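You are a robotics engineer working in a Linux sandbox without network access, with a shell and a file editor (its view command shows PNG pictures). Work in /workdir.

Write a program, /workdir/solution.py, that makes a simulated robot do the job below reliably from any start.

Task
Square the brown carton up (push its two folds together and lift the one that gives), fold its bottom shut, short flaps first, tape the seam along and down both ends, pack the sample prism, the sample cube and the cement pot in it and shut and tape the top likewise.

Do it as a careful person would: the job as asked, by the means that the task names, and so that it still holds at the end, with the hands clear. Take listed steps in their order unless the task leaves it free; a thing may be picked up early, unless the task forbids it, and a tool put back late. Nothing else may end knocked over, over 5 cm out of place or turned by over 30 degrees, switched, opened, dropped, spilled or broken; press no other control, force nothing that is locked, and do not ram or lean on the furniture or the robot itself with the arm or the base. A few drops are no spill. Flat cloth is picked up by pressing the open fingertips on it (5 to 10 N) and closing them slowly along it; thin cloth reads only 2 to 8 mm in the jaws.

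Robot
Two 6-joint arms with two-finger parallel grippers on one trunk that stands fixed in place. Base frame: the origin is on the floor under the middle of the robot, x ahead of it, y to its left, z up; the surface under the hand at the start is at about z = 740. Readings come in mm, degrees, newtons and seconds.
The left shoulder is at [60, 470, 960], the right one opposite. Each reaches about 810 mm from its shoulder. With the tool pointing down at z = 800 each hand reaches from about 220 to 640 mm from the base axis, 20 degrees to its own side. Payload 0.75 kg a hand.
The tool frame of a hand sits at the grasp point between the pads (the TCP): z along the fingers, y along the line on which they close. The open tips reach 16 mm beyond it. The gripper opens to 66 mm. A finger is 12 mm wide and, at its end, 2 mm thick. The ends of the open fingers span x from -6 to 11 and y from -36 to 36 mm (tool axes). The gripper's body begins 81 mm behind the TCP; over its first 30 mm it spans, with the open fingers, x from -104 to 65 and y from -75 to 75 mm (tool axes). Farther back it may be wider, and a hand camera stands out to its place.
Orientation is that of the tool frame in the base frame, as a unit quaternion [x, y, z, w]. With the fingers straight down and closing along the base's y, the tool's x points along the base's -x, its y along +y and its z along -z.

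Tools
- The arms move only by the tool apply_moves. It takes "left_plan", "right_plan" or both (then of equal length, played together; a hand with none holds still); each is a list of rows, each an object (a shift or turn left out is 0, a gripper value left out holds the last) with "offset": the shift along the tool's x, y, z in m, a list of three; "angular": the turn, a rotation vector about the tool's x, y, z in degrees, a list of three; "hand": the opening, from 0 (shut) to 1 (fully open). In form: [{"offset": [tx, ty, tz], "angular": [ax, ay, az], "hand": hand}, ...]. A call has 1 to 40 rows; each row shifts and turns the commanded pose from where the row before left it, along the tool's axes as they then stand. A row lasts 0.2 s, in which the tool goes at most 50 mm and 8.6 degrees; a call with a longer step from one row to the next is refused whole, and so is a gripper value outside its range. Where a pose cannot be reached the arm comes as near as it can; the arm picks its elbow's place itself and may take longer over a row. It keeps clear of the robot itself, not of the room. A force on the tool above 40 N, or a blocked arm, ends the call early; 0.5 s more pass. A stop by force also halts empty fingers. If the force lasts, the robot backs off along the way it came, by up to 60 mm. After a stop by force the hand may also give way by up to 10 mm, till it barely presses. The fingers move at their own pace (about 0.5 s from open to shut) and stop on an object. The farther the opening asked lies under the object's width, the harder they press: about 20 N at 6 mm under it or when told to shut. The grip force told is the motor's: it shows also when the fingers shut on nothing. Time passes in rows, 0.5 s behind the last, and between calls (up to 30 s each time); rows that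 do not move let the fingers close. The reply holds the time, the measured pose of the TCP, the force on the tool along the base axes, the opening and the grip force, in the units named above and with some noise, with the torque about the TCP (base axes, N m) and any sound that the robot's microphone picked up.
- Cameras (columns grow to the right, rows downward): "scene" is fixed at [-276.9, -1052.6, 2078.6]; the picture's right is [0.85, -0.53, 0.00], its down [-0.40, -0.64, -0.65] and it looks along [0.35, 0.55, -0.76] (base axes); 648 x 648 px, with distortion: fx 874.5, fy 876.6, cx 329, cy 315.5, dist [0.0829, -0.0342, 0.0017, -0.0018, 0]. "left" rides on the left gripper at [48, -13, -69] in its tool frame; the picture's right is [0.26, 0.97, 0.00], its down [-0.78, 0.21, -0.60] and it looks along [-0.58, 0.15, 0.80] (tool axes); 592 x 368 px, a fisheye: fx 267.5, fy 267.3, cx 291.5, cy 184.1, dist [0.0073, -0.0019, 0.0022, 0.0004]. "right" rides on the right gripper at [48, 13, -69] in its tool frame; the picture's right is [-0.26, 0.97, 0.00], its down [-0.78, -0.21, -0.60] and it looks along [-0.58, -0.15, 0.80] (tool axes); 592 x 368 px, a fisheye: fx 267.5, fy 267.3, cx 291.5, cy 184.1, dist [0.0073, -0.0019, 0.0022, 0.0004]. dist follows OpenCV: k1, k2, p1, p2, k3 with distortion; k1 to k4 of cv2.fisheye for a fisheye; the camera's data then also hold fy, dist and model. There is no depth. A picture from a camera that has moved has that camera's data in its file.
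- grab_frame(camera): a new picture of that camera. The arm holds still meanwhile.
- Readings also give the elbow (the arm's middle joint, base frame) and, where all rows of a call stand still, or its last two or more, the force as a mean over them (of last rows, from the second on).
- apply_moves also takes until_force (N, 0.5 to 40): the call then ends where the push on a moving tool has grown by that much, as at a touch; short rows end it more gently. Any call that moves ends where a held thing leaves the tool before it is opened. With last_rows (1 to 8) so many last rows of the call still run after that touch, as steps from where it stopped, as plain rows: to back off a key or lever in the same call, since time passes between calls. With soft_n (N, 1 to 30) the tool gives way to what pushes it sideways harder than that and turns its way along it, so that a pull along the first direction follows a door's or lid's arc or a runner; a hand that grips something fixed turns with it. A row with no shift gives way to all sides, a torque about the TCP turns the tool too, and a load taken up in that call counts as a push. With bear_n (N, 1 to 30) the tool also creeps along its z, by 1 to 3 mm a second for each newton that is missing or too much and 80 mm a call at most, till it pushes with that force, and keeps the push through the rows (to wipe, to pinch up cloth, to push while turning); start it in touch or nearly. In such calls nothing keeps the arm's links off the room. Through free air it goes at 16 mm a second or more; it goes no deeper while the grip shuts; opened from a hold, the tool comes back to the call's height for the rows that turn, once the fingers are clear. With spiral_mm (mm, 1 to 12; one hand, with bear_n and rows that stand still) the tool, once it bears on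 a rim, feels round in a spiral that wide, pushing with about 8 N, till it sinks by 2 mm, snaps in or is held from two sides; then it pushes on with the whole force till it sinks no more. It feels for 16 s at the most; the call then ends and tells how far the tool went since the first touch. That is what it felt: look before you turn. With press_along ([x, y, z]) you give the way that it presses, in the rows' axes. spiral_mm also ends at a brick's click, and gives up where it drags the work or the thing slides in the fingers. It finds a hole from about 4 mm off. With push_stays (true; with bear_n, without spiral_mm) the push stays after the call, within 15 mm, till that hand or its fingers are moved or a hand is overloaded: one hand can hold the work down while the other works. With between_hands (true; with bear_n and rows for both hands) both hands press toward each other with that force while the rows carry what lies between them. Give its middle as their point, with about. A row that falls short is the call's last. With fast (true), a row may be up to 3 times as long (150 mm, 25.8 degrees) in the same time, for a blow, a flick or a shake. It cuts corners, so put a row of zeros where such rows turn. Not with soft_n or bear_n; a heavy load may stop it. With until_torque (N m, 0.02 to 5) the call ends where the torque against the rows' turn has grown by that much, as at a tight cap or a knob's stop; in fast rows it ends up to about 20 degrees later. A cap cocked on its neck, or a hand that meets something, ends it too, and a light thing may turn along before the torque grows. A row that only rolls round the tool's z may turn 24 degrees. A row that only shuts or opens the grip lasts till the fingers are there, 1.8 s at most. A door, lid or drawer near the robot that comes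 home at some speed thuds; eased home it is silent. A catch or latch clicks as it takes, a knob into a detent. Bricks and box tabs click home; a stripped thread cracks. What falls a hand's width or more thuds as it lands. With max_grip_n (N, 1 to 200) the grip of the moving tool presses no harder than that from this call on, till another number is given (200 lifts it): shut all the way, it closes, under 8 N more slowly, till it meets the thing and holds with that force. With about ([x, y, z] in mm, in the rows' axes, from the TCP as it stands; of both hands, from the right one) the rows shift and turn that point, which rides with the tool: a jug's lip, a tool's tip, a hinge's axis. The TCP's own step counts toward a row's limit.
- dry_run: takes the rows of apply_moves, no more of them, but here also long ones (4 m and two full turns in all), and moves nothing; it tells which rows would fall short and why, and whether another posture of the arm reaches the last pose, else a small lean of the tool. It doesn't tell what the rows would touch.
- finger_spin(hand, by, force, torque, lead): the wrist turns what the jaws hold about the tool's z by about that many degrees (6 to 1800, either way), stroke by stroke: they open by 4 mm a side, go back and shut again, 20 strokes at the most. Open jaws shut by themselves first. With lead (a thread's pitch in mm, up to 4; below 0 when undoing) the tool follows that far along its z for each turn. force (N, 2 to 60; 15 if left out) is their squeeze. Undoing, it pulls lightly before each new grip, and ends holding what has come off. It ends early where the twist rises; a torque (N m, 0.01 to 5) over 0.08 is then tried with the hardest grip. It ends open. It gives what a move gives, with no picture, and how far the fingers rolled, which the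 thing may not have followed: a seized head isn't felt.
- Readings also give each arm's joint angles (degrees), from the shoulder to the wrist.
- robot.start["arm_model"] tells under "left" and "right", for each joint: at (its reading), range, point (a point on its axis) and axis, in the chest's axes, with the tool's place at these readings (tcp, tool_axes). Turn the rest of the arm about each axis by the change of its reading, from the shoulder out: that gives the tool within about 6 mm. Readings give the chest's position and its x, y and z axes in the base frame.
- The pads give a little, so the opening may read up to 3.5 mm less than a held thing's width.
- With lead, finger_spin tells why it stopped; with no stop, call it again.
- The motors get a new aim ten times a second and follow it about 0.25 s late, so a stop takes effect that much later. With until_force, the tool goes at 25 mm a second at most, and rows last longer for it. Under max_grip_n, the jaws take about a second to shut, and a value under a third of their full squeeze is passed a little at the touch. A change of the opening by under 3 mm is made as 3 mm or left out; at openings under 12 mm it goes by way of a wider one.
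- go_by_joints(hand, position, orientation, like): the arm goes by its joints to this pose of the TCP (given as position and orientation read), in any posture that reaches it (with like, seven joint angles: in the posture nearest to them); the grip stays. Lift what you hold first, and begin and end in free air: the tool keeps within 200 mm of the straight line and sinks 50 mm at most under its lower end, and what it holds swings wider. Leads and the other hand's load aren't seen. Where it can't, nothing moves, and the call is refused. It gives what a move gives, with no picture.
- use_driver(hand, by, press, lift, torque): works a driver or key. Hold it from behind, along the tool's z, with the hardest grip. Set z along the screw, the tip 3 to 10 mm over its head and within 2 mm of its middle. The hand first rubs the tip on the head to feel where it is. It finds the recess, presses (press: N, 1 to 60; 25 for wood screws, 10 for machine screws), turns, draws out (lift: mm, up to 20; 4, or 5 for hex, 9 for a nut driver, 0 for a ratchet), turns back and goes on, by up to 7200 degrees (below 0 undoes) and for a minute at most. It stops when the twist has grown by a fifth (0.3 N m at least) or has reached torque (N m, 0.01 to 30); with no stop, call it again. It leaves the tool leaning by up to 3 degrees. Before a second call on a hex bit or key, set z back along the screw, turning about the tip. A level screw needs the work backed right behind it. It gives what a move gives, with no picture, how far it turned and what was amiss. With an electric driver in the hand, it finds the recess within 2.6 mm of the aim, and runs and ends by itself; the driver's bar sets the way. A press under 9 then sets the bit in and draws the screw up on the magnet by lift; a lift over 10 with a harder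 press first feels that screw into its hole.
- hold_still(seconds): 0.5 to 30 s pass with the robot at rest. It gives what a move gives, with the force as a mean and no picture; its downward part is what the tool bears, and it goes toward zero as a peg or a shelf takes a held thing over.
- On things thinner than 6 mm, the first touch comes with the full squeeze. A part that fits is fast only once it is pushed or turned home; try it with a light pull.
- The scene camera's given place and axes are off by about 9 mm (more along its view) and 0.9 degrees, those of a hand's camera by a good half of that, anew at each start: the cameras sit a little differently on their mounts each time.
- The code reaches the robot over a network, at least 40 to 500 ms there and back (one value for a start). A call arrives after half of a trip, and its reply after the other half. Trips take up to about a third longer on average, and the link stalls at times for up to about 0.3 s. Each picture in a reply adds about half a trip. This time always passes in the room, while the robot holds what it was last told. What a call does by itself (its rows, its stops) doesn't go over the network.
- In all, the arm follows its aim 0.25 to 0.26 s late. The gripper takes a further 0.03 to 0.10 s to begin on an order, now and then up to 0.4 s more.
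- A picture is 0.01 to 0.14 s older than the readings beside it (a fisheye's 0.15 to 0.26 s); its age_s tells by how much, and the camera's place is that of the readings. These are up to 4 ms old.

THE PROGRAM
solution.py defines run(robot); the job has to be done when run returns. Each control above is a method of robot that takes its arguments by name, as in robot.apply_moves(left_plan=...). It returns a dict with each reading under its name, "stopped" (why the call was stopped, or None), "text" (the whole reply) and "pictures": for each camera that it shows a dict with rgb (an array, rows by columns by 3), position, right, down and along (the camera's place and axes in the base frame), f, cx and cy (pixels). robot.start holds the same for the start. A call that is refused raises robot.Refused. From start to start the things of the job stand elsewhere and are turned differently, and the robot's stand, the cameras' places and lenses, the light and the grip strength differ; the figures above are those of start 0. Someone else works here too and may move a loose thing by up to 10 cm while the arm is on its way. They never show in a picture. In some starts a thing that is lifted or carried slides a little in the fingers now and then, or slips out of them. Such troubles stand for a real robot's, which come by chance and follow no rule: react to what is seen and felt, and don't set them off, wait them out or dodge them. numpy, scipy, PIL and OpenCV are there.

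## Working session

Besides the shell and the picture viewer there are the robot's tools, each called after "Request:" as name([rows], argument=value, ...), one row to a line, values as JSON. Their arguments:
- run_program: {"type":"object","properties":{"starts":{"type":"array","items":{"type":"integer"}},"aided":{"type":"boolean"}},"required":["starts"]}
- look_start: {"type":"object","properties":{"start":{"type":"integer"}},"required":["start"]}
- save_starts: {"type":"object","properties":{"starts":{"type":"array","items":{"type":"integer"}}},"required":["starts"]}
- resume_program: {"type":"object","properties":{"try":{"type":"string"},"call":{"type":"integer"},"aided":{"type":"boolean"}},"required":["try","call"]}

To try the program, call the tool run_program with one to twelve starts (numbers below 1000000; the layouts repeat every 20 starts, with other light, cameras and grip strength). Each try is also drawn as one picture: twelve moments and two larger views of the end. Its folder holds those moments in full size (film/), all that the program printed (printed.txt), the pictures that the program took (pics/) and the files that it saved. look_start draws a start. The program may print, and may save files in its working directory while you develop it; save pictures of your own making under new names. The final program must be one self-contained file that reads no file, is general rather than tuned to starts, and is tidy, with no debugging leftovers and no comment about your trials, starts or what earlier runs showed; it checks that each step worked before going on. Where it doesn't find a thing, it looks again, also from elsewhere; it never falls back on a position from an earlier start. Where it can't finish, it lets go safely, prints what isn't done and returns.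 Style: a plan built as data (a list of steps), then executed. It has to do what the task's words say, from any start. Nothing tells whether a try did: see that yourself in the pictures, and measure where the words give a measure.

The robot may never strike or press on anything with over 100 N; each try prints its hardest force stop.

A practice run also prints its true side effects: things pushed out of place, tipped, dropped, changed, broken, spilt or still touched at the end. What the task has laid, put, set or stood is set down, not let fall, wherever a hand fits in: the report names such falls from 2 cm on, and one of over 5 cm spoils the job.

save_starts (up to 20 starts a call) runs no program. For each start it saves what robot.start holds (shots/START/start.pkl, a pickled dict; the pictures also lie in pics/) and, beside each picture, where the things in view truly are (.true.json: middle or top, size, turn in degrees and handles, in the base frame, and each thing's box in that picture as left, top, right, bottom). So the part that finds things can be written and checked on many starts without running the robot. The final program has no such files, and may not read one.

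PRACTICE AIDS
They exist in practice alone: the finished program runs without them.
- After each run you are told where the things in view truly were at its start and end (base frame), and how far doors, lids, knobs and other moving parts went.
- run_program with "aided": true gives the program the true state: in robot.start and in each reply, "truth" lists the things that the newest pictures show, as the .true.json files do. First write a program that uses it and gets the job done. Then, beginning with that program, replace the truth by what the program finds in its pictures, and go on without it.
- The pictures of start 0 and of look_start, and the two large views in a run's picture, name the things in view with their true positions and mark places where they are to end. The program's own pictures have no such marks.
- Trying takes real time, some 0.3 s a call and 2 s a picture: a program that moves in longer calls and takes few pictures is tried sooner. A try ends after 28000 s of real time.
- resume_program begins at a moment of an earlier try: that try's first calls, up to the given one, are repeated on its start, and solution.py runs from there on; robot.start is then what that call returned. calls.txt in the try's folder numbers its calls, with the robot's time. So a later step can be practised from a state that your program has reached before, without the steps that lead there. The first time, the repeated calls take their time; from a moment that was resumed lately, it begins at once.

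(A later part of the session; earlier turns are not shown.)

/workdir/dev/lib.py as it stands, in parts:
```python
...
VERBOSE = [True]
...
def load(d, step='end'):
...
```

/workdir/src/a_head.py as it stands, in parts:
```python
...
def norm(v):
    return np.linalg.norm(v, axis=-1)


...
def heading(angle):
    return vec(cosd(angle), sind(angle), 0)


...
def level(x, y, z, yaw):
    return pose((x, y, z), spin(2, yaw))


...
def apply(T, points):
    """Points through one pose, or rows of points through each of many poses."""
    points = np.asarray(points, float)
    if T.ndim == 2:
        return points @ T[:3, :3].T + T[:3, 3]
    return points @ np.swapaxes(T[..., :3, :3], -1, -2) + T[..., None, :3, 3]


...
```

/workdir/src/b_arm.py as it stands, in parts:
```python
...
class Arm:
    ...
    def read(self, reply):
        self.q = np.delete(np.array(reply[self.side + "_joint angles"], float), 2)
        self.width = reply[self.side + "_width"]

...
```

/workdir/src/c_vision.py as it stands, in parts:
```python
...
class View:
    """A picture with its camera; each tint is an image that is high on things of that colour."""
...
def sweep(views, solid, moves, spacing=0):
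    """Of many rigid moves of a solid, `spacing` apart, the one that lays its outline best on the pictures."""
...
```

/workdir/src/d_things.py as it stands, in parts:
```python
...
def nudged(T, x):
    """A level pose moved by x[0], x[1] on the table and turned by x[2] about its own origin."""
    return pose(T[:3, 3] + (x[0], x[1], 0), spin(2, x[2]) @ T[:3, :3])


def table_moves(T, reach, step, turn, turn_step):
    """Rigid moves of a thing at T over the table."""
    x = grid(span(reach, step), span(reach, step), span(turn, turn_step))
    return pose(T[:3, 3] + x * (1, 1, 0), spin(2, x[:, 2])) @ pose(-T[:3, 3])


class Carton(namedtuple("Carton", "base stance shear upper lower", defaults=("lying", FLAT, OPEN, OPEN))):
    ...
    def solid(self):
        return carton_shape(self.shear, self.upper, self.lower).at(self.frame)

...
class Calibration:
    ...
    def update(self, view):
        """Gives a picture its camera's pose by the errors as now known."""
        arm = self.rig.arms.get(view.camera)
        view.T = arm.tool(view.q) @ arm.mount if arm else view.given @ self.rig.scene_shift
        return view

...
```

```bash
cd /workdir; cat src/c_vision.py
```

```text
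# -------------------------------------------------------------------------------------- vision

class View:
    """A picture with its camera; each tint is an image that is high on things of that colour."""

    def __init__(self, picture):
        R = np.column_stack([picture["right"], picture["down"], picture["along"]]).astype(float)
        self.T = pose(picture["position"], Rotation.from_matrix(R).as_matrix())
        self.focal = vec(picture["f"], picture.get("fy", picture["f"]))
        self.centre = vec(picture["cx"], picture["cy"])
        self.dist = np.asarray(picture.get("dist", np.zeros(5)), float)
        self.fisheye = picture.get("model") == "fisheye"
        self.hiding = np.zeros((0, 4))
        self.rgb = np.asarray(picture["rgb"])
        self.size = vec(self.rgb.shape[1], self.rgb.shape[0])
        self.gains = np.ones(3)
        self.tints = {}

    def table_gains(self):
        """The colour gains that make the table, which fills most of a wide picture, neutral."""
        points = grid(range(220, 760, 12), range(-680, 300, 12), (TABLE,))
        column, row = self.project(points[self.sees(points)]).astype(int).T
        colours = self.rgb[row, column] + 1.0
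        colours = colours[colours.sum(1) > 0.6 * np.percentile(colours.sum(1), 75)]
        shares = colours / colours.mean(1, keepdims=True)
        warmth = shares[:, 0] - shares[:, 2]
        return 1 / np.median(shares[warmth < np.percentile(warmth, 15) + 0.2], 0) if len(shares) > 50 else np.ones(3)

    def tint(self, name):
        if name not in self.tints:
            red, green, blue = cv2.split(cv2.GaussianBlur((self.rgb * self.gains).astype(np.float32), (0, 0), 0.6))
            total = red + green + blue + 20
            self.tints[name] = {"brown": lambda: (red - blue) / total,
                                "orange": lambda: np.maximum((red - blue) / total - 0.15, 0),
                                "blue": lambda: np.maximum((blue - red) / total, 0),
                                "red": lambda: np.maximum((red - green) / total - 0.05, 0),
                                "grey": lambda: 0.5 * np.log(total),
                                "light": lambda: total / np.percentile(total, 75)}[name]()
        return self.tints[name]

    def sample(self, name, uv):
        return ndimage.map_coordinates(self.tint(name), [uv[..., 1], uv[..., 0]], order=1, mode="nearest")

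    def lens(self, P):
        """Pixels of points in the camera's frame."""
        k = self.dist
        if self.fisheye:
            r = np.maximum(norm(P[..., :2]), 1e-9)
            t = np.minimum(np.arctan2(r, P[..., 2]), 1.6)
            t2 = t * t
            scale = t * (1 + t2 * (k[0] + t2 * (k[1] + t2 * (k[2] + t2 * k[3])))) / r
            return P[..., :2] * scale[..., None] * self.focal + self.centre
        x, y = np.moveaxis(P[..., :2] / np.maximum(P[..., 2:], 1e-6), -1, 0)
        r2 = np.minimum(x * x + y * y, 1.2)
        scale = 1 + r2 * (k[0] + r2 * (k[1] + r2 * k[4]))
        return np.stack([x * scale + 2 * k[2] * x * y + k[3] * (r2 + 2 * x * x),
                         y * scale + k[2] * (r2 + 2 * y * y) + 2 * k[3] * x * y], -1) * self.focal + self.centre

    def project(self, points):
        return self.lens(apply(inv(self.T), points))

    def rays(self, uv):
        flat, k = (uv - self.centre) / self.focal, self.dist
        if self.fisheye:
            t = r = np.maximum(norm(flat), 1e-9)
            for _ in range(5):
                t2 = t * t
                t = r / (1 + t2 * (k[0] + t2 * (k[1] + t2 * (k[2] + t2 * k[3]))))
            P = np.column_stack([flat * (np.sin(t) / r)[:, None], np.cos(t)])
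        else:
            P = np.column_stack([flat, np.ones(len(flat))])
            for _ in range(6):
                P[:, :2] -= (self.lens(P) - uv) / self.focal
        return unit(P) @ self.T[:3, :3].T

    def framed(self, uv, border=4):
        return ((uv > border) & (uv < self.size - 1 - border)).all(-1)

    def sees(self, points):
        """Which points lie in the picture and are not hidden by the robot."""
        offset, balls = points - self.T[:3, 3], self.hiding[:, :3] - self.T[:3, 3]
        depth = unit(offset) @ balls.T
        hidden = ((balls ** 2).sum(1) - depth ** 2 < self.hiding[:, 3] ** 2) & (depth > 0) & (depth < norm(offset)[..., None] + 5)
        hidden, eye = hidden.any(-1), self.T[:3, 3]
        for z in (PLATFORM_TOP, PLATFORM_TOP - 55):
            crossing = eye + offset * ((z - eye[2]) / np.minimum(offset[..., 2:], -1e-6))
            hidden |= (points[..., 2] < z) & (crossing[..., 0] < PLATFORM_FRONT) & (np.abs(crossing[..., 1]) < 640)
        return self.framed(self.project(points)) & ~hidden


class Solid:
    """A thing's shape as tinted boxes."""

    def __init__(self, frames, halves, tints):
        self.frames, self.halves, self.tints = np.array(frames), np.array(halves, float), np.array(tints)

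    def __add__(self, other):
        return Solid([*self.frames, *other.frames], [*self.halves, *other.halves], [*self.tints, *other.tints])

    def at(self, T):
        return Solid(T @ self.frames, self.halves, self.tints)

    def bounds(self, T):
        """The box round this solid when it is at T."""
        reach = (np.abs(self.frames[:, :3, :3]) @ self.halves[..., None])[..., 0]
        low, high = (self.frames[:, :3, 3] - reach).min(0), (self.frames[:, :3, 3] + reach).max(0)
        return T @ pose((low + high) / 2), (high - low) / 2

    def points(self, box, local):
        return np.einsum("nij,nj->ni", self.frames[box, :3, :3], local * self.halves[box]) + self.frames[box, :3, 3]

    def edge_points(self, step):
        """Points along the boxes' edges: each one's box, its place there (from -1 to 1) and its edge's axis."""
        found = []
        for box, half in enumerate(self.halves):
            for axis in range(3):
                count = int(2 * half[axis] / step + 0.4)
                along = (np.arange(count) + 0.5) / max(count, 1) * 2 - 1
                for corner in itertools.product((-1, 1), repeat=2):
                    local = np.insert(np.tile(vec(*corner), (count, 1)), axis, along, axis=1)
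                    found.append(np.column_stack([[box] * count, local, [axis] * count]))
        found = np.vstack(found)
        return found[:, 0].astype(int), found[:, 1:4], found[:, 4].astype(int)

    def cast(self, origin, rays):
        """Distance to, and number of, the first box that each ray meets."""
        R = self.frames[:, :3, :3]
        start = np.einsum("bij,bi->bj", R, origin - self.frames[:, :3, 3])[:, None]
        way = rays @ R + 1e-12
        a, b = (-self.halves[:, None] - start) / way, (self.halves[:, None] - start) / way
        enter, leave = np.minimum(a, b).max(2), np.maximum(a, b).min(2)
        enter = np.where((enter <= leave) & (enter > 0), enter, np.inf)
        return enter.min(0), enter.argmin(0)


def block(centre, half, tint, yaw=0):
    return Solid([level(*centre, yaw)], [half], [tint])


def drum(centre, radius, half_height, tint, strips=12):
    half = (radius * cosd(90 / strips) * 1.004, radius * sind(90 / strips) * 1.004, half_height)
    return Solid([level(*centre, 180 * i / strips) for i in range(strips)], [half] * strips, [tint] * strips)


Outline = namedtuple("Outline", "box local uv normal")


def pick(outline, which):
    return Outline(*(field[which] for field in outline))


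def outline_in(view, solid, step=8):
    """The edge points at which a tint ends in the picture (of grey things, all in sight), with their normals."""
    box, local, axis = solid.edge_points(step)
    points = solid.points(box, local)
    uv = view.project(points)
    tangent = unit(view.project(points + solid.frames[box, :3, axis]) - uv)
    line = Outline(box, local, uv, np.column_stack([-tangent[:, 1], tangent[:, 0]]))
    depth, origin = norm(points - view.T[:3, 3]), view.T[:3, 3]
    keep = view.sees(points) & (solid.cast(origin, unit(points - origin))[0] > depth - 1) & (solid.tints[box] != "")
    line = pick(line, keep)

    def own(pixels):
        distance, hit = solid.cast(origin, view.rays(line.uv + pixels * line.normal))
        return np.isfinite(distance) & (solid.tints[hit] == solid.tints[line.box])

    ahead, behind = ~own(0.2) & ~own(4) & own(-2), ~own(-0.2) & ~own(-4) & own(2)
    line.normal[behind] *= -1
    return pick(line, (ahead ^ behind) | (solid.tints[line.box] == "grey"))


def steps_across(view, solid, line, uv, width):
    """How much each outline point's tint falls across pixels uv (..., points, 2); 0 by the dark robot."""
    fall = np.zeros(uv.shape[:-1])
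    for tint in set(solid.tints[line.box]):
        own = solid.tints[line.box] == tint
        inner, outer = (uv[..., own, :] + s * width * line.normal[own] for s in (-1, 1))
        step = view.sample(tint, inner) - view.sample(tint, outer)
        if tint == "grey":
            step = 2 * np.abs(step)
        lit = view.sample("light", uv[..., own, :] + (width + 2) * line.normal[own]) > 0.36
        fall[..., own] = step * (lit | (tint in ("orange", "blue", "red")))
    return fall * view.framed(uv)


def match_edges(view, solid, reach, step=8):
    """The outline points that have an edge within reach, moved onto it; and how many were sought."""
    line = outline_in(view, solid, step)
    offsets = span(reach + 0.5, 0.5)
    fall = steps_across(view, solid, line, line.uv + offsets[:, None, None] * line.normal, 1.5)
    best = np.argmax(fall * (1 - 0.3 * np.abs(offsets) / reach)[:, None], 0)
    inner = np.clip(best, 1, len(offsets) - 2)
    a, b, c = (fall[inner + k, np.arange(len(best))] for k in (-1, 0, 1))
    offset = offsets[inner] + 0.5 * np.clip((a - c) / (2 * (a - 2 * b + c) - 1e-9), -1, 1)
    found = (b > 0.05) & (a > 0) & (c > 0) & (best == inner)
    sought = view.sample("light", line.uv + 3.5 * line.normal) > 0.36
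    return pick(line._replace(uv=line.uv + offset[:, None] * line.normal), found), int((found | sought).sum())


def sweep(views, solid, moves, spacing=0):
    """Of many rigid moves of a solid, `spacing` apart, the one that lays its outline best on the pictures."""
    score = np.zeros(len(moves))
    for view in views:
        width = max(3.5, 0.8 * spacing * view.focal[0] / norm(solid.frames[:, :3, 3].mean(0) - view.T[:3, 3]))
        line = outline_in(view, solid)
        line = pick(line, slice(None, None, 1 + len(line.box) // 90))
        uv = view.project(apply(moves, solid.points(line.box, line.local)))
        score += np.clip(steps_across(view, solid, line, uv, width), -0.05, 0.13).sum(1)
    return moves[np.argmax(score)]


Fit = namedtuple("Fit", "x share count matches")


def fit(views, shape, sigma, reaches=(9, 6, 4, 3), step=8, slack=0):
    """The parameters x that lay shape(x) on the pictures' edges, and the share of its outline that then fits.

    In close pictures, `slack` millimetres count as one pixel."""
    x, sigma = np.zeros(len(sigma)), np.asarray(sigma, float)
    centres = shape(x).frames[:, :3, 3]
    scales = [np.clip(slack * view.focal[0] / np.percentile(norm(centres - view.T[:3, 3]), 25), 1, 3) for view in views]

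    def misses(x):
        solid = shape(x)
        return np.concatenate([((view.project(solid.points(m.box, m.local)) - m.uv) * m.normal).sum(1) / scale
                               for view, m, scale in zip(views, matches, scales)])

    for reach in reaches:
        matches, sought = zip(*(match_edges(view, shape(x), round(reach * scale), step) for view, scale in zip(views, scales)))
        x = robust_fit(misses, x, sigma, max(1.0, reach / 3))
    count = int((np.abs(misses(x)) < 1.6).sum())
    return Fit(x, count / max(sum(sought), 1), count, matches)


class TopView:
    """Pictures laid flat on a level plane: rows run along x, columns along y."""

    def __init__(self, x_range, y_range, cell):
        self.cell, self.xs, self.ys = cell, np.arange(*x_range, cell), np.arange(*y_range, cell)

    def lay(self, view, name, z):
        """A tint on the plane at height z, and where the view really shows that plane."""
        points = np.stack(np.meshgrid(self.xs, self.ys, [z], indexing="ij"), -1)[:, :, 0]
        uv = view.project(points)
        coarse = view.sees(points[::3, ::3]).repeat(3, 0).repeat(3, 1)[:len(self.xs), :len(self.ys)]
        return view.sample(name, uv), coarse & view.framed(uv) & (view.sample("light", uv) > 0.25)

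    def votes(self, views, name, z, threshold):
        """From -1 to 1: how surely the plane at z has a tint above a threshold."""
        total, weight = 0, 0
        for view in views:
            tint, shown = self.lay(view, name, z)
            total, weight = total + shown * np.clip((tint - threshold) / 0.04, -1, 1), weight + shown
        return (total / (weight + 0.5)).astype(np.float32)

    def median(self, views, name, z):
        """A tint on the plane at z, less each view's own median, as most views show it; 0 where none does."""
        layers = [np.ma.array(tint, mask=~shown) for tint, shown in (self.lay(view, name, z) for view in views)]
        return np.ma.median(np.ma.array([layer - np.ma.median(layer) for layer in layers]), 0).filled(0).astype(np.float32)

    def kernel(self, yaw, size, weigh):
        """weigh(u, v) on cells round the middle, in axes turned by yaw."""
        x, y = np.meshgrid(span(size, self.cell), span(size, self.cell), indexing="ij")
        return weigh(x * cosd(yaw) + y * sind(yaw), y * cosd(yaw) - x * sind(yaw)).astype(np.float32)

    def respond(self, image, yaw, size, weigh):
        return cv2.filter2D(image, -1, self.kernel(yaw, size, weigh), borderType=cv2.BORDER_CONSTANT)

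    def peaks(self, yaws, score_at, count=1):
        """Score, x, y and yaw of the highest separate points of the maps score_at(yaw)."""
        scores = np.array([score_at(yaw) for yaw in yaws])
        top, found = scores.max(0), []
        for _ in range(count):
            i, j = np.unravel_index(np.argmax(top), top.shape)
            found.append((float(top[i, j]), self.xs[i], self.ys[j], yaws[np.argmax(scores[:, i, j])]))
            top[np.hypot(self.xs[:, None] - self.xs[i], self.ys - self.ys[j]) < 30] = -np.inf
        return found


def rectangle(u, v, half_u, half_v):
    return (np.abs(u) <= half_u) & (np.abs(v) <= half_v)


def contrast(inside, around):
    """A kernel that gives 1 where all inside votes yes and all around votes no."""
    around = around & ~inside
    return 0.5 * inside / inside.sum() - 0.5 * around / around.sum()
```

```bash
cd /workdir; cat > dev/goods_eval.py <<'EOF'
exec(open('/workdir/dev/lib.py').read()); VERBOSE[0]=False
import sys
rng=np.random.default_rng(0); rows=[]
def fot(views, solid, guess, reach, slack):
    if reach: guess = sweep(views, solid.at(guess), table_moves(guess, reach, reach / 7, 10, 2.5), reach / 7) @ guess
    found = fit(views, lambda x: solid.at(nudged(guess, x)), (8, 8, 8), (7, 4, 3) if not slack else (5,3,2), 6 if not slack else 4, slack)
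    return nudged(guess, found.x), found
for d in sorted(glob.glob('runs/083_*')+glob.glob('runs/079_start[16]')):
    if not os.path.exists(d+'/dev.pkl') or not os.path.getsize(d+'/dev.pkl'): continue
    try: D = pickle.load(open(d + '/dev.pkl', 'rb'))
    except Exception: continue
    files = sorted(glob.glob(d + '/pics/*.png'), key=lambda f: int(os.path.basename(f).split('_')[0])); files = files[len(files) - len(D['views']):]
    for e,f in zip(D['views'],files):
        if e['camera']!='left' or not e['step'].startswith(('make','pack')): continue
        for good in GOODS:
            t=e['truth'].get(good.name)
            if not t or t['time']<e['n']-1 or abs(t['centre'][2]-TABLE-good.half[2])>2: continue
            tool=e['tools']['left']; rel=apply(inv(tool),t['centre'])
            if norm(rel[:2])>25 or rel[2]>115: continue
            v = View.__new__(View); vars(v).update(e); v.tints = {}; v.rgb = cv2.imread(f)[:, :, ::-1].copy()
            T=level(*t['centre'][:2],TABLE,t['yaw']); r=[os.path.basename(d),e['n'],good.name,rel[2]<65]
            for slack in (0,1):
                P,fd=fot([v],good.solid,T,14,slack)
                wrong=[]
                for k in range(3):
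                    G=level(*(T[:2,3]+rng.uniform(35,100)*heading(rng.uniform(0,360))[:2]),TABLE,t['yaw']+rng.uniform(-20,20))
                    Q,fw=fot([v],good.solid,G,14,slack); wrong.append((fw.share,fw.count,gap(Q,G)[0]))
                r+=[(fd.share,fd.count,gap(P,T)[0],wrong)]
            rows.append(r)
pickle.dump(rows,open('tmp/goods_eval.pkl','wb'))
for good in GOODS:
  for close in (False,True):
    rs=[r for r in rows if r[2]==good.name and r[3]==close]
    for k in (4,5):
        s=np.array([r[k][0] for r in rs]); e=np.array([r[k][2] for r in rs]); w=np.array([x for r in rs for x in r[k][3]]); w=w[w[:,2]<10]
        print(good.name,'close' if close else 'hover','slack',k-4,len(rs),'share',np.percentile(s,[0,10,50]),'count',min(r[k][1] for r in rs),'err',np.percentile(e,[50,90,100]),'wrong',len(w),np.percentile(w[:,0],[50,90,100]) if len(w) else '')
EOF
time python3 dev/goods_eval.py
```

```text
cement pot hover slack 0 20 share [0.96 1.   1.  ] count 27 err [3.9  8.9  9.34] wrong 0 
cement pot hover slack 1 20 share [1. 1. 1.] count 52 err [3.92 8.88 9.33] wrong 0 
cement pot close slack 0 13 share [0.82 0.88 0.96] count 23 err [4.26 7.97 9.76] wrong 1 [0.06 0.06 0.06]
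cement pot close slack 1 13 share [1. 1. 1.] count 52 err [4.29 8.01 9.73] wrong 0 
sample prism hover slack 0 22 share [0.54 0.56 0.71] count 26 err [ 5.22  8.52 10.07] wrong 17 [0.32 0.53 0.68]
sample prism hover slack 1 22 share [0.7  0.81 0.92] count 49 err [ 5.21  8.74 10.03] wrong 6 [0.48 0.68 0.84]
sample prism close slack 0 9 share [0.35 0.39 0.45] count 19 err [ 6.01 11.72 15.26] wrong 8 [0.27 0.37 0.46]
sample prism close slack 1 9 share [0.6  0.61 0.84] count 47 err [ 6.36 11.49 14.01] wrong 6 [0.42 0.65 0.73]
sample cube hover slack 0 27 share [0.43 0.48 0.57] count 24 err [ 4.01  7.42 10.91] wrong 10 [0.16 0.45 0.52]
sample cube hover slack 1 27 share [0.61 0.69 0.74] count 51 err [3.99 6.61 9.39] wrong 8 [0.26 0.59 0.89]
sample cube close slack 0 13 share [0.32 0.35 0.41] count 18 err [4.21 6.9  8.6 ] wrong 10 [0.17 0.27 0.27]
sample cube close slack 1 13 share [0.57 0.59 0.68] count 48 err [4.03 6.53 8.35] wrong 8 [0.21 0.42 0.58]
real	1m2.348s
user	1m0.419s
sys	0m1.602s
```

```bash
cd /workdir; W=190 dev/l 83 14 "= tape bottom" | grep -v "candidate\|hold pivot\|raised" | sed -n '1,/= gun back/p' | cut -c1-170 | sed -n '24,75p'; grep -n "snap" runs/083_start*/log.txt | grep "!" | cut -c1-100
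```

```text
[476] roll (124, 69, -35, 0, 3) at [125. 3. 71.] pitch -35 true [131. 21. 68.] [] [244, -130, 881] yaw -88 89 90
[479] roll (132, 67, -35, 0, 2) at [164. -1. 38.] pitch -46 true [164. 19. 38.] [] [244, -130, 881] yaw -88 89 90
[482] roll (139, 62, -35, 0, 1) at [141. -2. 59.] pitch -36 true [143. 20. 59.] [] [244, -130, 881] yaw -88 89 90
[485] roll (141, 54, -35, 0, 0) at [142. -1. 52.] pitch -36 true [143. 19. 52.] [] [244, -130, 881] yaw -88 89 90
[488] roll (137, 52, -35, -3, 0) at [140. 2. 48.] pitch -36 true [142. 21. 47.] [] [244, -130, 881] yaw -88 89 90
[491] roll (133, 52, -35, -5, 0) at [139. 2. 44.] pitch -37 true [140. 21. 44.] [] [244, -130, 881] yaw -88 89 90
[494] roll (131, 52, -35, -6, 0) at [133. 3. 49.] pitch -36 true [136. 22. 48.] [] [245, -130, 881] yaw -88 89 90
[497] roll (131, 44, -35, -6, 0) at [133. 4. 43.] pitch -35 true [135. 24. 43.] [] [245, -130, 881] yaw -88 89 89
[500] roll (131, 32, -35, -6, 0) at [133. 5. 30.] pitch -36 true [135. 25. 30.] [] [245, -130, 881] yaw -88 89 89
[503] roll (131, 18, -35, -6, 0) at [133. 6. 17.] pitch -36 true [135. 25. 16.] [] [245, -130, 881] yaw -88 89 89
[506] roll (131, 4, -35, -6, 0) at [133. 7. 3.] pitch -36 true [134. 27. 4.] [] [245, -130, 881] yaw -88 89 89
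[509] roll (134, 4, -42, -3, 0) at [134. 3. 5.] pitch -42 true [135. 25. 4.] [] [245, -130, 881] yaw -88 89 89
[512] roll (134, 4, -50, -3, 0) at [135. 4. 4.] pitch -50 true [137. 24. 3.] [] [245, -130, 881] yaw -88 89 89
[515] roll (134, 4, -57, -3, 0) at [139. 5. 5.] pitch -58 true [140. 24. 4.] [] [245, -130, 881] yaw -88 89 89
[518] roll (170, 0, -50, 0, 0) at [171. 1. -1.] pitch -50 true [174. 20. -2.] [] [245, -130, 881] yaw -88 89 89
[521] roll (300, 12, -50, 0, 0) at [300. 0. 11.] pitch -50 true [302. 20. 9.] [] [245, -130, 881] yaw -88 89 89
[521] TROUBLE the tape has not been cut
[521] ===== shut bottom clock 738 cpu 60
[542] carton bottom up [ 322.13 -116.25] -89.19 shear 88 [90 90 90 90] (18, 'lr', 146, 0.55) front wall [ 235. -115. 882.] | true [234, -123, 881] yaw -89 92.1 89 90 89 8
[542] carton bottom up [ 323.24 -114.51] -88.23 shear 92.94 [0 0 9 1] (18, 'lr', 157, 0.45) front wall [ 237. -122. 882.] | true [234, -123, 881] yaw -89 92.1 89 90 89 89
[542] carton bottom up [ 323.24 -114.47] -88.15 shear 93 [ 0 22 9 22] (18, 'lr', 158, 0.56) front wall [ 237. -122. 882.] | true [234, -123, 881] yaw -89 92.1 89 90 89 89
[542] carton bottom up [ 323.23 -114.52] -88.17 shear 92.96 [ 0 45 9 53] (18, 'lr', 185, 0.63) front wall [ 237. -122. 882.] | true [234, -123, 881] yaw -89 92.1 89 90 89
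[542] carton bottom up [ 323.25 -114.34] -88.17 shear 92.94 [ 0 65 9 65] (18, 'lr', 184, 0.62) front wall [ 237. -121. 882.] | true [234, -123, 881] yaw -89 92.1 89 90 89
[542] carton bottom up [ 323.26 -114.28] -88.17 shear 92.93 [ 0 85 9 85] (18, 'lr', 184, 0.62) front wall [ 237. -121. 882.] | true [234, -123, 881] yaw -89 92.1 89 90 89
[542] carton bottom up [ 322.86 -114.34] -88.4 shear 92.91 [24 90 27 90] (18, 'lr', 234, 0.66) front wall [ 236. -121. 882.] | true [234, -123, 881] yaw -89 92.1 89 90 89
[542] carton bottom up [ 322.7 -114.46] -88.52 shear 92.98 [45 90 45 90] (18, 'lr', 255, 0.66) front wall [ 236. -121. 882.] | true [234, -123, 881] yaw -89 92.1 89 90 89
[542] carton bottom up [ 322.77 -114.88] -88.47 shear 92.97 [82 90 74 90] (18, 'lr', 221, 0.86) front wall [ 236. -122. 882.] | true [234, -123, 881] yaw -89 92.1 89 90 8
[551] carton bottom up [ 323.13 -114.16] -88.15 shear 91.87 [88 90 86 90] (18, 'lr', 199, 0.9) front wall [ 237. -120. 882.] | true [234, -123, 881] yaw -89 92.1 89 90 89
[553] fold 0 l lag -2.2 f 0 r lag 1.1 f 0 89 90 89 89 [234, -123, 881] yaw -89 
[554] fold 8 l lag -13.9 f 1.8 r lag -5.6 f 2.6 89 90 89 89 [234, -123, 881] yaw -89 
[555] fold 16 l lag -12.7 f 2.1 r lag -7.3 f 3.3 89 90 89 89 [234, -123, 881] yaw -89 
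[556] fold 24 l lag -10.8 f 1.8 r lag -7.7 f 2.9 89 90 89 89 [234, -123, 881] yaw -89 
[557] fold 32 l lag -9.2 f 2.1 r lag -7.7 f 3 89 90 89 89 [234, -123, 881] yaw -89 
[558] fold 42 l lag -9.2 f 2.5 r lag -6.5 f 3.5 89 90 89 89 [234, -123, 881] yaw -89 
[559] fold 54 l lag -10.2 f 3.1 r lag -9.2 f 4.2 89 90 89 89 [234, -123, 881] yaw -89 
[560] fold 66 l lag -7.4 f 3.5 r lag -8.4 f 4.6 89 90 89 89 [234, -123, 881] yaw -89 
[561] fold 78 l lag -7.6 f 3.6 r lag -4.7 f 4.8 89 90 89 89 [234, -123, 881] yaw -89 
[562] fold 88 l lag -3.6 f 3.8 r lag 3.8 f 5 89 90 90 90 [235, -123, 881] yaw -89 
[565] crossing 0.7 [ 8.45 8.91 58.24]
[566] crossing 0.14 [ 8.51 9.19 57.5 ]
[574] carton bottom up [ 325.11 -110.53] -88.32 shear 88 [90 90 90 90] (18, 'r', 152, 0.76) front wall [ 238. -110. 882.] | true [237, -123, 881] yaw -88 92 90 90 90 90?
[574] held [12.38 7.36 57.82]
[574] ===== take gun clock 827 cpu 69
[580] seen blue tape gun [ 421.34 -605.43] 10.26 (181, 0.79) | true [415, -607, 769] yaw 10 tilt 0
[587] gun width 22
[593] ===== tape bottom clock 861 cpu 71
[601] roll (-156, 70, -68, 0, 0) at [-154. -1. 71.] pitch -68 true [-151. 0. 71.] [] [237, -123, 881] yaw -88 89 90
[604] roll (-156, 40, -78, 0, 0) at [-154. 2. 40.] pitch -74 true [-151. 5. 41.] [] [237, -123, 881] yaw -88 89 90
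[607] roll (-156, 15, -86, 0, 0) at [-157. 3. 19.] pitch -76 true [-155. 5. 19.] [] [237, -123, 881] yaw -88 89 90
[610] roll (-136, 15, -86, 0, 0) at [-138. -1. 18.] pitch -78 true [-134. -1. 18.] [] [237, -123, 881] yaw -88 89 90
[613] roll (-120, 15, -86, 5, 0) at [-131. 3. 16.] pitch -77 true [-127. 4. 16.] ['rip'] [237, -124, 881] yaw -88 89 90
[616] carton bottom up [ 325.55 -112.15] -88.43 shear 88 [90 90 90 90] (18, 'l', 106, 0.82) front wall [ 239. -112. 882.] | true [237, -124, 881] yaw -88 91.7 89 90 90 90
runs/083_start10/log.txt:214:[691]   ! {'heard': 'snap'}
runs/083_start10/log.txt:419:[1089]   ! {'heard': 'snap'}
runs/083_start13/log.txt:199:[554]   ! {'heard': 'snap'}
runs/083_start13/log.txt:440:[1074]   ! {'heard': 'snap, rip, snap, rip'}
runs/083_start13/log.txt:443:[1077]   ! {'heard': 'snap'}
runs/083_start14/log.txt:146:[459]   ! {'heard': 'snap'}
runs/083_start14/log.txt:315:[699]   ! {'heard': 'snap'}
runs/083_start14/log.txt:517:[1087]   ! {'heard': 'snap'}
runs/083_start8/log.txt:233:[759]   ! {'heard': 'snap'}
runs/083_start8/log.txt:366:[1057]   ! {'heard': 'rip, snap, rip'}
runs/083_start8/log.txt:370:[1063]   ! {'heard': 'snap, rip'}
runs/083_start8/log.txt:440:[1154]   ! {'heard': 'snap'}
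```

```bash
cd /workdir; awk '/===== take gun/{c++} c==1' runs/083_start14/log.txt | sed -n 1,62p | sed 's/  */ /g; s/\[2[0-9][0-9], -1[0-9][0-9], 881\].*//' | grep -v "! {'heard': 'rip[a-z, ]*'}" | cut -c1-230
```

```text
[384] ===== take gun clock 550 cpu 47
[390] seen blue tape gun [ 419.63 -604.37] 10.58 (178, 0.79) | true cent [414.0, -606.0, 769.0] yaw 10.0 tilt 0
[398] gun width 22.0
[404] hold pivot 23.8 inplane -0.4 twist -0.7 grip [-81.81 -16.86 25.52] roller [ 87.13 -36.93 217.66] (116, 0.64) w 21.8 | true pivot 23.3 inplane 0.2 twist 0.0 grip [-81.67 -15.2 30.65] roller [ 89.85 -36.1 216.73] 0
[404] ===== tape bottom clock 586 cpu 48
[409] hold pivot 24.1 inplane -0.4 twist -1.0 grip [-81.65 -17.01 25.74] roller [ 88.54 -36.64 216.92] (132, 0.7) w 21.8 | true pivot 23.5 inplane -0.2 twist 0.0 grip [-80.35 -12.9 27.45] roller [ 86.91 -39.7 216.33] 0
[412] hold pivot 24.1 inplane -0.5 twist -1.0 grip [-81.65 -17.01 25.74] roller [ 88.52 -37.12 216.84] (84, 0.88) w 21.8 | true pivot 23.1 inplane -0.0 twist 0.0 grip [-80.19 -12.59 27.46] roller [ 85.42 -39.49 216.87] 0
[412] roll (-156, 70, -68, 0, 0) at [-153. 0. 70.] pitch -69 true [-150. 3. 70.] [] cent [244.0, -130.0, 881.0] yaw -88.0 tilt 90 87 90
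[415] hold pivot 24.1 inplane -0.5 twist -1.0 grip [-81.65 -17.01 25.74] roller [ 88.52 -37.04 216.86] (74, 0.78) w 21.8 | true pivot 23.8 inplane -0.7 twist 0.0 grip [-80.32 -13.2 27.28] roller [ 87.73 -41.45 215.55] 0
[415] roll (-156, 40, -78, 0, 0) at [-155. 0. 41.] pitch -75 true [-150. 1. 41.] [] cent [244.0, -130.0, 881.0] yaw -88.0 tilt 90 87 90
[418] hold pivot 24.1 inplane -0.2 twist -1.0 grip [-81.65 -17.01 25.74] roller [ 88.58 -35.99 217.02] (69, 0.73) w 21.8 | true pivot 23.5 inplane -0.2 twist 0.0 grip [-81.79 -13.37 27.64] roller [ 87.82 -39.35 217.49] 0
[418] roll (-156, 15, -86, 0, 0) at [-158. 3. 20.] pitch -77 true [-154. 4. 19.] [] cent [244.0, -130.0, 881.0] yaw -88.0 tilt 90 87 90
[421] hold pivot 24.1 inplane -0.3 twist -1.0 grip [-81.65 -17.01 25.74] roller [ 88.57 -36.13 217. ] (68, 0.72) w 21.8 | true pivot 23.3 inplane -0.1 twist 0.0 grip [-81.22 -13.13 27.19] roller [ 86.52 -39.34 217.46] 0
[421] roll (-136, 15, -86, 0, 0) at [-136. 1. 15.] pitch -80 true [-133. 3. 15.] [] cent [244.0, -130.0, 881.0] yaw -88.0 tilt 90 87 90
[424] hold pivot 24.0 inplane 4.3 twist -1.0 grip [-81.65 -17.01 25.74] roller [ 89.18 -18.45 219.08] (65, 0.71) w 22.2 | true pivot 23.3 inplane 4.7 twist 0.0 grip [-81.82 -12.93 27.3 ] roller [ 87.71 -20.85 220.35] 0
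[424] roll (-120, 15, -86, 5, 0) at [-134. 2. 12.] pitch -78 true [-131. 4. 12.] ['rip'] cent [244.0, -130.0, 881.0] yaw -88.0 tilt 90 87 90
[427] carton bottom up [ 334.67 -125.99] -88.52 shear 88.0 [90 90 90 90] (18, 'l', 117, 0.86) front wall [ 248. -125. 882.] | true cent [244.0, -130.0, 881.0] yaw -88.0 tilt 90 87.7 87 90 90 90
[430] hold pivot 24.0 inplane 6.3 twist -1.0 grip [-81.65 -17.01 25.74] roller [ 89.27 -10.42 219.6 ] (62, 0.67) w 22.7 | true pivot 22.9 inplane 6.3 twist 0.0 grip [-82.07 -12.66 26.7 ] roller [ 85.89 -14.76 221.93] 0
[430] roll (-122, 30, -82, 4, 0) at [-135. -2. 28.] pitch -75 true [-131. 2. 27.] ['rip'] cent [244.0, -130.0, 881.0] yaw -88.0 tilt 90 87 90
[433] hold pivot 24.0 inplane 6.3 twist -1.0 grip [-81.65 -17.01 25.74] roller [ 89.27 -10.52 219.6 ] (60, 0.65) w 22.9 | true pivot 22.9 inplane 6.2 twist 0.0 grip [-81.95 -12.89 27.73] roller [ 87.01 -14.75 221.29] 0
[433] roll (-122, 45, -76, 4, 0) at [-134. -5. 45.] pitch -74 true [-130. -2. 44.] ['rip', 'rip'] cent [243.0, -130.0, 881.0] yaw -88.0 tilt 90 87 90
[436] hold pivot 24.0 inplane 6.3 twist -1.0 grip [-81.65 -17.01 25.74] roller [ 89.27 -10.58 219.6 ] (67, 0.71) w 22.7 | true pivot 22.9 inplane 6.2 twist 0.0 grip [-80.95 -13.02 26.86] roller [ 85.75 -14.97 220.71] 0
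[436] roll (-124, 60, -70, 3, -1) at [-131. -1. 62.] pitch -69 true [-127. 3. 61.] ['rip', 'rip', 'rip'] cent [243.0, -130.0, 881.0] yaw -88.0 tilt 90 87 90
[439] hold pivot 24.1 inplane 0.3 twist -1.0 grip [-81.65 -17.01 25.74] roller [ 88.68 -33.92 217.33] (82, 0.85) w 21.8 | true pivot 21.0 inplane 0.5 twist 0.0 grip [-81.63 -13.1 27.25] roller [ 78.52 -37.02 221.44] 0
[439] roll (-124, 71, -65, 2, -2) at [-96. 9. 70.] pitch -71 true [-93. 20. 70.] ['rip', 'rip', 'rip'] cent [243.0, -130.0, 881.0] yaw -88.0 tilt 90 87 90
[442] hold pivot 24.1 inplane 0.3 twist -1.0 grip [-81.65 -17.01 25.74] roller [ 88.67 -34.01 217.32] (92, 0.95) w 21.8 | true pivot 21.1 inplane 0.2 twist 0.0 grip [-81.9 -12.66 26.99] roller [ 78.73 -38.5 221.47] 0
[442] roll (-116, 73, -62, 3, 0) at [-104. 10. 71.] pitch -63 true [-100. 21. 70.] ['rip', 'rip', 'rip'] cent [243.0, -130.0, 881.0] yaw -88.0 tilt 90 87 90
[445] hold pivot 24.1 inplane 0.5 twist -1.0 grip [-81.65 -17.01 25.74] roller [ 88.72 -33.05 217.45] (95, 0.96) w 21.8 | true pivot 21.4 inplane 0.6 twist 0.0 grip [-82.05 -12.73 27.08] roller [ 79.87 -37.01 221.47] 0
[445] roll (-102, 69, -62, 3, 5) at [-98. 7. 71.] pitch -62 true [-94. 17. 69.] ['rip', 'rip', 'rip'] cent [243.0, -130.0, 881.0] yaw -88.0 tilt 90 87 90
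[448] hold pivot 24.0 inplane 3.2 twist -1.0 grip [-81.65 -17.01 25.74] roller [ 89.09 -22.43 218.73] (86, 0.88) w 22.0 | true pivot 19.6 inplane 3.1 twist 0.0 grip [-80.92 -12.67 27.37] roller [ 73.79 -27.19 223.93] 0
[448] roll (-85, 67, -62, 2, 9) at [-96. 2. 70.] pitch -59 true [-91. 18. 69.] ['rip', 'rip', 'rip'] cent [243.0, -130.0, 881.0] yaw -88.0 tilt 90 87 90
[451] hold pivot 24.0 inplane 6.7 twist -1.0 grip [-81.65 -17.01 25.74] roller [ 89.27 -8.97 219.67] (68, 0.69) w 22.7 | true pivot 19.2 inplane 6.5 twist 0.0 grip [-80.82 -12.41 26.95] roller [ 71.96 -14.05 225.76] 0
[451] roll (-70, 67, -64, 1, 11) at [-82. -2. 71.] pitch -60 true [-77. 16. 70.] ['rip', 'rip', 'rip'] cent [243.0, -130.0, 881.0] yaw -88.0 tilt 90 87 90
[455] carton bottom up [ 334.76 -126.07] -88.08 shear 88.0 [90 90 90 90] (18, 'l', 156, 0.93) front wall [ 248. -126. 882.] | true cent [244.0, -130.0, 881.0] yaw -88.0 tilt 90 87.7 87 90 90 90
[458] hold pivot 24.0 inplane 6.7 twist -1.0 grip [-81.65 -17.01 25.74] roller [ 89.27 -8.91 219.67] (65, 0.66) w 22.7 | true pivot 18.9 inplane 6.7 twist 0.0 grip [-80.78 -12.61 27.23] roller [ 71.22 -13.2 225.98] 0
[458] roll (-40, 66, -62, 0, 11) at [-50. -3. 70.] pitch -60 true [-45. 16. 70.] [] cent [244.0, -130.0, 881.0] yaw -88.0 tilt 90 88 90
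[459] ! {'heard': 'snap'}
[461] hold pivot 24.0 inplane 6.7 twist -1.0 grip [-81.65 -17.01 25.74] roller [ 89.27 -8.72 219.68] (65, 0.66) w 22.7 | true pivot 19.0 inplane 6.5 twist 0.0 grip [-80.76 -12.54 27.4 ] roller [ 71.85 -14.12 225.71] 0
[461] roll (0, 66, -60, 0, 10) at [-9. -2. 70.] pitch -59 true [-3. 16. 70.] ['snap'] cent [244.0, -130.0, 881.0] yaw -88.0 tilt 90 89 90
[464] hold pivot 24.0 inplane 6.8 twist -1.0 grip [-81.65 -17.01 25.74] roller [ 89.27 -8.64 219.68] (66, 0.67) w 22.7 | true pivot 19.0 inplane 6.4 twist 0.0 grip [-80.54 -12.51 27.55] roller [ 72. -14.42 225.41] 0
[464] roll (40, 66, -58, 0, 9) at [34. -1. 70.] pitch -57 true [40. 17. 70.] ['snap'] cent [244.0, -130.0, 881.0] yaw -88.0 tilt 90 89 90
[467] hold pivot 24.0 inplane 6.8 twist -1.0 grip [-81.65 -17.01 25.74] roller [ 89.27 -8.43 219.69] (69, 0.7) w 22.7 | true pivot 18.8 inplane 6.7 twist 0.0 grip [-80.76 -12.57 27.79] roller [ 71.43 -13.4 225.88] 0
[467] roll (75, 67, -52, 0, 7) at [69. -1. 71.] pitch -51 true [74. 17. 70.] ['snap'] cent [244.0, -130.0, 881.0] yaw -88.0 tilt 90 89 90
[470] hold pivot 24.0 inplane 6.8 twist -1.0 grip [-81.65 -17.01 25.74] roller [ 89.27 -8.63 219.68] (65, 0.66) w 22.7 | true pivot 18.6 inplane 6.4 twist 0.0 grip [-80.08 -13.25 27.7 ] roller [ 70.19 -13.68 225.43] 0
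[470] roll (100, 70, -45, 0, 4) at [98. -0. 71.] pitch -45 true [103. 19. 70.] [] cent [244.0, -130.0, 881.0] yaw -88.0 tilt 90 89 90
[473] hold pivot 24.0 inplane 6.7 twist -1.0 grip [-81.65 -17.01 25.74] roller [ 89.27 -8.78 219.68] (64, 0.65) w 22.7 | true pivot 18.4 inplane 6.4 twist 0.0 grip [-79.45 -12.15 28.42] roller [ 70.15 -15.07 224.88] 0
[473] roll (112, 70, -38, 0, 4) at [110. -0. 72.] pitch -38 true [117. 20. 69.] [] cent [244.0, -130.0, 881.0] yaw -88.0 tilt 90 89 90
[476] hold pivot 24.0 inplane 6.7 twist -1.0 grip [-81.65 -17.01 25.74] roller [ 89.27 -8.95 219.67] (66, 0.67) w 22.7 | true pivot 18.7 inplane 6.4 twist 0.0 grip [-79.67 -12.19 28.32] roller [ 71.18 -15.05 224.78] 0
[476] roll (124, 69, -35, 0, 3) at [125. 3. 71.] pitch -35 true [131. 21. 68.] [] cent [244.0, -130.0, 881.0] yaw -88.0 tilt 90 89 90
[479] hold pivot 24.1 inplane -3.3 twist -1.0 grip [-81.65 -17.01 25.74] roller [ 87.83 -47.99 214.86] (88, 0.84) w 22.0 | true pivot 18.4 inplane -2.3 twist 0.0 grip [-81.87 -12.73 27.97] roller [ 68.81 -48.19 222.8 ] 0
[479] roll (132, 67, -35, 0, 2) at [164. -1. 38.] pitch -46 true [164. 19. 38.] [] cent [244.0, -130.0, 881.0] yaw -88.0 tilt 90 89 90
[482] hold pivot 24.1 inplane -3.3 twist -1.0 grip [-81.65 -17.01 25.74] roller [ 87.85 -47.75 214.91] (85, 0.8) w 22.0 | true pivot 18.1 inplane -2.6 twist 0.0 grip [-81.03 -12.5 28.44] roller [ 67.76 -49.43 222. ] 0
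[482] roll (139, 62, -35, 0, 1) at [141. -2. 59.] pitch -36 true [143. 20. 59.] [] cent [244.0, -130.0, 881.0] yaw -88.0 tilt 90 89 90
[485] hold pivot 24.1 inplane -3.3 twist -1.0 grip [-81.65 -17.01 25.74] roller [ 87.84 -47.89 214.88] (85, 0.79) w 22.0 | true pivot 18.2 inplane -2.4 twist 0.0 grip [-80.99 -12.49 28.4 ] roller [ 68.39 -48.76 221.91] 0
[485] roll (141, 54, -35, 0, 0) at [142. -1. 52.] pitch -36 true [143. 19. 52.] [] cent [244.0, -130.0, 881.0] yaw -88.0 tilt 90 89 90
[488] hold pivot 24.2 inplane -4.3 twist -1.0 grip [-81.65 -17.01 25.74] roller [ 87.56 -51.5 214.12] (86, 0.8) w 22.2 | true pivot 18.6 inplane -3.5 twist 0.0 grip [-81.36 -12.17 28.58] roller [ 69.77 -53.46 220.77] 0
[488] roll (137, 52, -35, -3, 0) at [140. 2. 48.] pitch -36 true [142. 21. 47.] [] cent [244.0, -130.0, 881.0] yaw -88.0 tilt 90 89 90
[491] hold pivot 24.2 inplane -6.3 twist -1.0 grip [-81.65 -17.01 25.74] roller [ 86.87 -59.38 212.24] (85, 0.8) w 22.7 | true pivot 18.7 inplane -5.6 twist 0.0 grip [-81.88 -12.77 28.27] roller [ 69.23 -60.92 219.34] 0
```

```bash
cd /workdir; for s in 8 10 13 14; do echo "start $s"; grep -E "hold pivot|===== tape" runs/083_start$s/log.txt | awk '/=====/{printf "\n%s: ", $3 $4; next} {for(i=1;i<=NF;i++) if($i=="true"){printf "%s ", $(i+2)}}' | cut -c1-260; echo; done; for s in 1 6; do echo "start $s"; grep -E "hold pivot|===== tape" runs/079_start$s/log.txt | awk '/=====/{printf "\n%s: ", $3 $4; next} {for(i=1;i<=NF;i++) if($i=="true"){printf "%s ", $(i+2)}}' | cut -c1-260; echo; done
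```

```text
start 8
23.9 
tapebottom: 24.2 23.9 23.7 24.2 23.5 23.8 24.2 23.3 23.3 26.5 26.6 26.7 25.9 25.4 25.3 25.3 25.0 25.6 25.4 25.2 25.9 25.5 25.6 25.0 25.3 24.5 24.2 24.4 23.8 24.5 24.5 24.6 24.0 23.9 24.1 24.1 20.8 
tapetop: 20.9 20.8 21.5 20.8 20.6 20.9 21.5 21.5 21.1 21.0 21.7 21.4 21.4 20.9 21.7 21.4 21.3 21.6 21.4 21.7 21.2 21.7 21.7 21.6 23.3 23.3 22.4 22.8 23.2 23.1 22.9 23.8 23.6 23.2 23.4 23.3 20.3 

start 10
21.7 
tapebottom: 21.7 21.5 21.6 21.5 21.4 22.0 21.4 21.4 24.7 25.1 24.7 24.7 23.4 22.2 21.6 21.6 21.6 21.5 22.0 21.8 21.4 21.6 21.0 21.5 22.0 22.3 21.1 21.0 21.0 21.0 20.8 20.6 21.2 20.9 21.1 20.9 23.5 
tapetop: 23.4 23.3 23.4 23.3 23.0 23.7 24.1 23.5 23.2 24.6 24.2 23.9 24.1 23.5 23.2 22.9 22.4 22.4 22.5 22.7 22.5 23.7 23.5 23.4 24.0 23.6 22.6 22.9 22.7 23.3 22.8 22.7 23.1 22.5 22.9 23.0 22.8 

start 13
20.6 
tapebottom: 20.2 20.9 20.7 20.8 20.6 20.8 19.9 20.3 20.1 20.3 23.1 22.9 23.3 22.4 21.4 21.7 21.1 21.4 21.4 21.3 21.7 21.5 21.2 21.1 20.9 21.0 20.4 20.4 20.2 19.8 20.5 20.4 19.9 20.7 20.2 20.4 20.0 21.1 
tapetop: 21.3 21.3 20.9 21.3 21.1 21.5 22.1 21.8 21.8 21.5 23.1 22.5 23.5 22.0 21.1 21.9 21.1 21.1 21.7 21.4 22.2 22.2 21.9 22.4 21.8 22.0 21.4 21.2 21.3 20.9 21.6 21.6 21.6 21.5 21.3 21.4 21.1 

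start 14
23.3 
tapebottom: 23.5 23.1 23.8 23.5 23.3 23.3 22.9 22.9 22.9 21.0 21.1 21.4 19.6 19.2 18.9 19.0 19.0 18.8 18.6 18.4 18.7 18.4 18.1 18.2 18.6 18.7 18.7 18.3 18.5 18.5 18.0 17.9 18.6 19.0 18.8 18.3 23.4 
tapebottom: 23.1 23.8 23.0 23.2 23.9 23.4 23.5 23.4 23.5 25.6 25.9 25.8 24.9 24.5 24.4 23.7 23.8 24.1 24.0 23.9 24.0 24.1 24.5 24.3 24.1 23.4 23.9 23.8 23.8 23.9 23.8 23.7 23.9 23.6 23.5 23.6 24.2 
tapetop: 24.4 23.4 23.8 23.7 24.0 23.8 23.6 23.0 23.3 26.5 26.0 26.3 25.4 24.2 24.1 24.4 24.5 24.0 24.5 24.3 23.3 23.5 23.7 23.6 24.0 23.9 23.5 22.5 22.6 22.5 22.9 22.7 22.4 22.9 22.9 22.7 

start 1
19.1 
tapebottom: 19.1 18.9 19.3 19.2 19.4 18.9 18.5 18.4 18.7 18.9 22.0 21.5 21.7 20.6 20.2 20.4 20.6 20.1 20.0 20.4 20.1 19.7 19.4 19.1 19.4 19.7 19.4 19.0 19.1 19.5 19.0 19.4 18.8 19.4 19.0 19.0 19.1 21.3 
tapetop: 21.5 21.7 22.5 21.5 21.9 22.7 22.9 22.8 23.3 25.2 24.4 24.3 23.8 23.0 22.6 22.1 22.0 22.7 22.3 22.3 22.3 21.9 21.5 21.6 22.1 21.8 21.4 21.9 21.6 21.6 21.3 21.4 21.1 21.3 21.9 21.3 21.3 

start 6
22.3 
tapebottom: 22.2 22.7 23.1 23.4 23.3 22.4 21.7 21.8 21.5 21.1 22.4 22.8 21.7 22.0 22.2 22.0 21.8 22.4 21.9 22.4 22.0 21.2 21.4 21.3 21.4 20.5 20.5 20.4 20.7 20.5 20.8 20.9 21.4 21.3 21.2 20.8 21.1 
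tapetop: 21.2 21.1 21.6 21.1 21.0 21.3 20.9 20.6 20.5 22.8 22.1 22.2 22.8 21.6 21.5 21.6 21.0 21.7 21.5 21.1 21.0 21.7 21.3 21.2 21.6 22.3 21.1 21.1 21.1 20.8 20.7 21.4 21.2 20.6 21.5 21.2 
```

```bash
cd /workdir; sed -n '/===== tape top/,/===== gun back/p' runs/083_start13/log.txt | grep "roll \|snap" | sed 's/  */ /g; s/cent.*//; s/\[.rip.*//' | cut -c1-120 | tail -22; echo; sed -n '/===== tape top/,/===== gun back/p' runs/083_start8/log.txt | grep "roll \|snap" | sed 's/  */ /g; s/cent.*//; s/\[.rip.*//' | cut -c1-120 | head -16
```

```text
[1031] roll (40, 66, -58, 0, 9) at [36. -4. 67.] pitch -58 true [32. 1. 68.] 
[1034] roll (75, 67, -52, 0, 7) at [73. -2. 66.] pitch -52 true [68. 0. 68.] 
[1037] roll (100, 70, -45, 0, 4) at [103. -2. 67.] pitch -46 true [100. 2. 68.] 
[1040] roll (112, 70, -38, 0, 4) at [116. -1. 67.] pitch -39 true [115. -1. 67.] 
[1043] roll (124, 69, -35, 0, 3) at [150. -3. 44.] pitch -43 true [147. -3. 43.] 
[1046] roll (132, 67, -35, 0, 2) at [136. -3. 62.] pitch -36 true [133. -2. 62.] 
[1049] roll (139, 62, -35, 0, 1) at [141. -3. 60.] pitch -35 true [138. -4. 60.] 
[1052] roll (141, 54, -35, 0, 0) at [141. -2. 54.] pitch -35 true [139. -1. 53.] 
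[1055] roll (137, 52, -35, -3, 0) at [139. -0. 49.] pitch -36 true [137. -0. 47.] 
[1058] roll (133, 52, -35, -5, 0) at [140. -1. 43.] pitch -38 true [137. 2. 43.] 
[1061] roll (131, 52, -35, -6, 0) at [139. 0. 44.] pitch -37 true [135. 3. 44.] 
[1064] roll (131, 44, -35, -6, 0) at [139. 5. 38.] pitch -37 true [137. 9. 37.] 
[1067] roll (131, 32, -35, -6, 0) at [139. 6. 26.] pitch -36 true [137. 11. 26.] 
[1070] roll (131, 18, -35, -6, 0) at [139. 8. 14.] pitch -36 true [136. 10. 13.] 
[1073] roll (131, 4, -35, -6, 0) at [139. 6. -1.] pitch -36 true [136. 8. -2.] 
[1074] ! {'heard': 'snap, rip, snap, rip'}
[1076] roll (134, 4, -42, -3, 0) at [140. 5. 1.] pitch -43 true [136. 8. 1.] ['snap', 'rip', 'snap', 'rip'] 
[1077] ! {'heard': 'snap'}
[1079] roll (134, 4, -50, -3, 0) at [140. 6. 3.] pitch -51 true [138. 8. 1.] ['snap', 'rip', 'snap', 'rip', 'snap'] 
[1082] roll (134, 4, -57, -3, 0) at [143. 8. 3.] pitch -58 true [141. 11. 2.] ['snap', 'rip', 'snap', 'rip', 'snap'] 
[1085] roll (170, 0, -50, 0, 0) at [171. -0. 1.] pitch -50 true [167. 3. -1.] ['snap', 'rip', 'snap', 'rip', 'snap'] 
[1088] roll (300, 12, -50, 0, 0) at [299. 1. 12.] pitch -50 true [296. 4. 10.] ['snap', 'rip', 'snap', 'rip', 'snap'] 

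[1044] roll (-156, 70, -68, 0, 0) at [-154. -1. 70.] pitch -68 true [-171. 6. 64.] [] 
[1047] roll (-156, 40, -78, 0, 0) at [-155. 0. 40.] pitch -78 true [-171. 6. 33.] [] 
[1050] roll (-156, 15, -86, 0, 0) at [-154. 1. 15.] pitch -81 true [-173. 8. 8.] [] 
[1053] roll (-136, 15, -86, 0, 0) at [-135. -1. 12.] pitch -84 true [-153. 7. 4.] [] 
[1056] roll (-120, 15, -86, 5, 0) at [-112. 3. 13.] pitch -86 true [-138. 10. 2.] [] 
[1057] ! {'heard': 'rip, snap, rip'}
[1059] roll (-112, 15, -86, 9, 0) at [-138. 6. 7.] pitch -77 true [-139. 13. -3.] 
[1063] ! {'heard': 'snap, rip'}
[1065] roll (-122, 30, -82, 4, 0) at [-138. -11. 33.] pitch -76 true [-139. -5. 23.] ['snap', 'rip'] 
[1068] roll (-122, 45, -76, 4, 0) at [-138. -13. 44.] pitch -75 true [-138. -5. 34.] ['snap', 'rip'] 
[1071] roll (-124, 60, -70, 3, -1) at [-134. -7. 67.] pitch -69 true [-136. 1. 57.] ['snap', 'rip', 'rip', 'rip'] 
[1074] roll (-124, 71, -65, 2, -2) at [-119. 5. 77.] pitch -66 true [-124. 10. 68.] ['snap', 'rip', 'rip', 'rip'] 
[1077] roll (-116, 73, -62, 3, 0) at [-117. 2. 78.] pitch -62 true [-124. 9. 69.] ['snap', 'rip', 'rip', 'rip'] 
[1080] roll (-102, 69, -62, 3, 5) at [-119. -2. 77.] pitch -58 true [-123. 5. 68.] ['snap', 'rip', 'rip', 'rip'] 
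[1083] roll (-85, 67, -62, 2, 9) at [-90. 3. 77.] pitch -60 true [-94. 11. 68.] ['snap', 'rip', 'rip', 'rip', 'rip'] 
[1086] roll (-70, 67, -64, 1, 11) at [-80. 3. 78.] pitch -61 true [-83. 8. 68.] ['snap', 'rip', 'rip', 'rip', 'rip', 'ri
```

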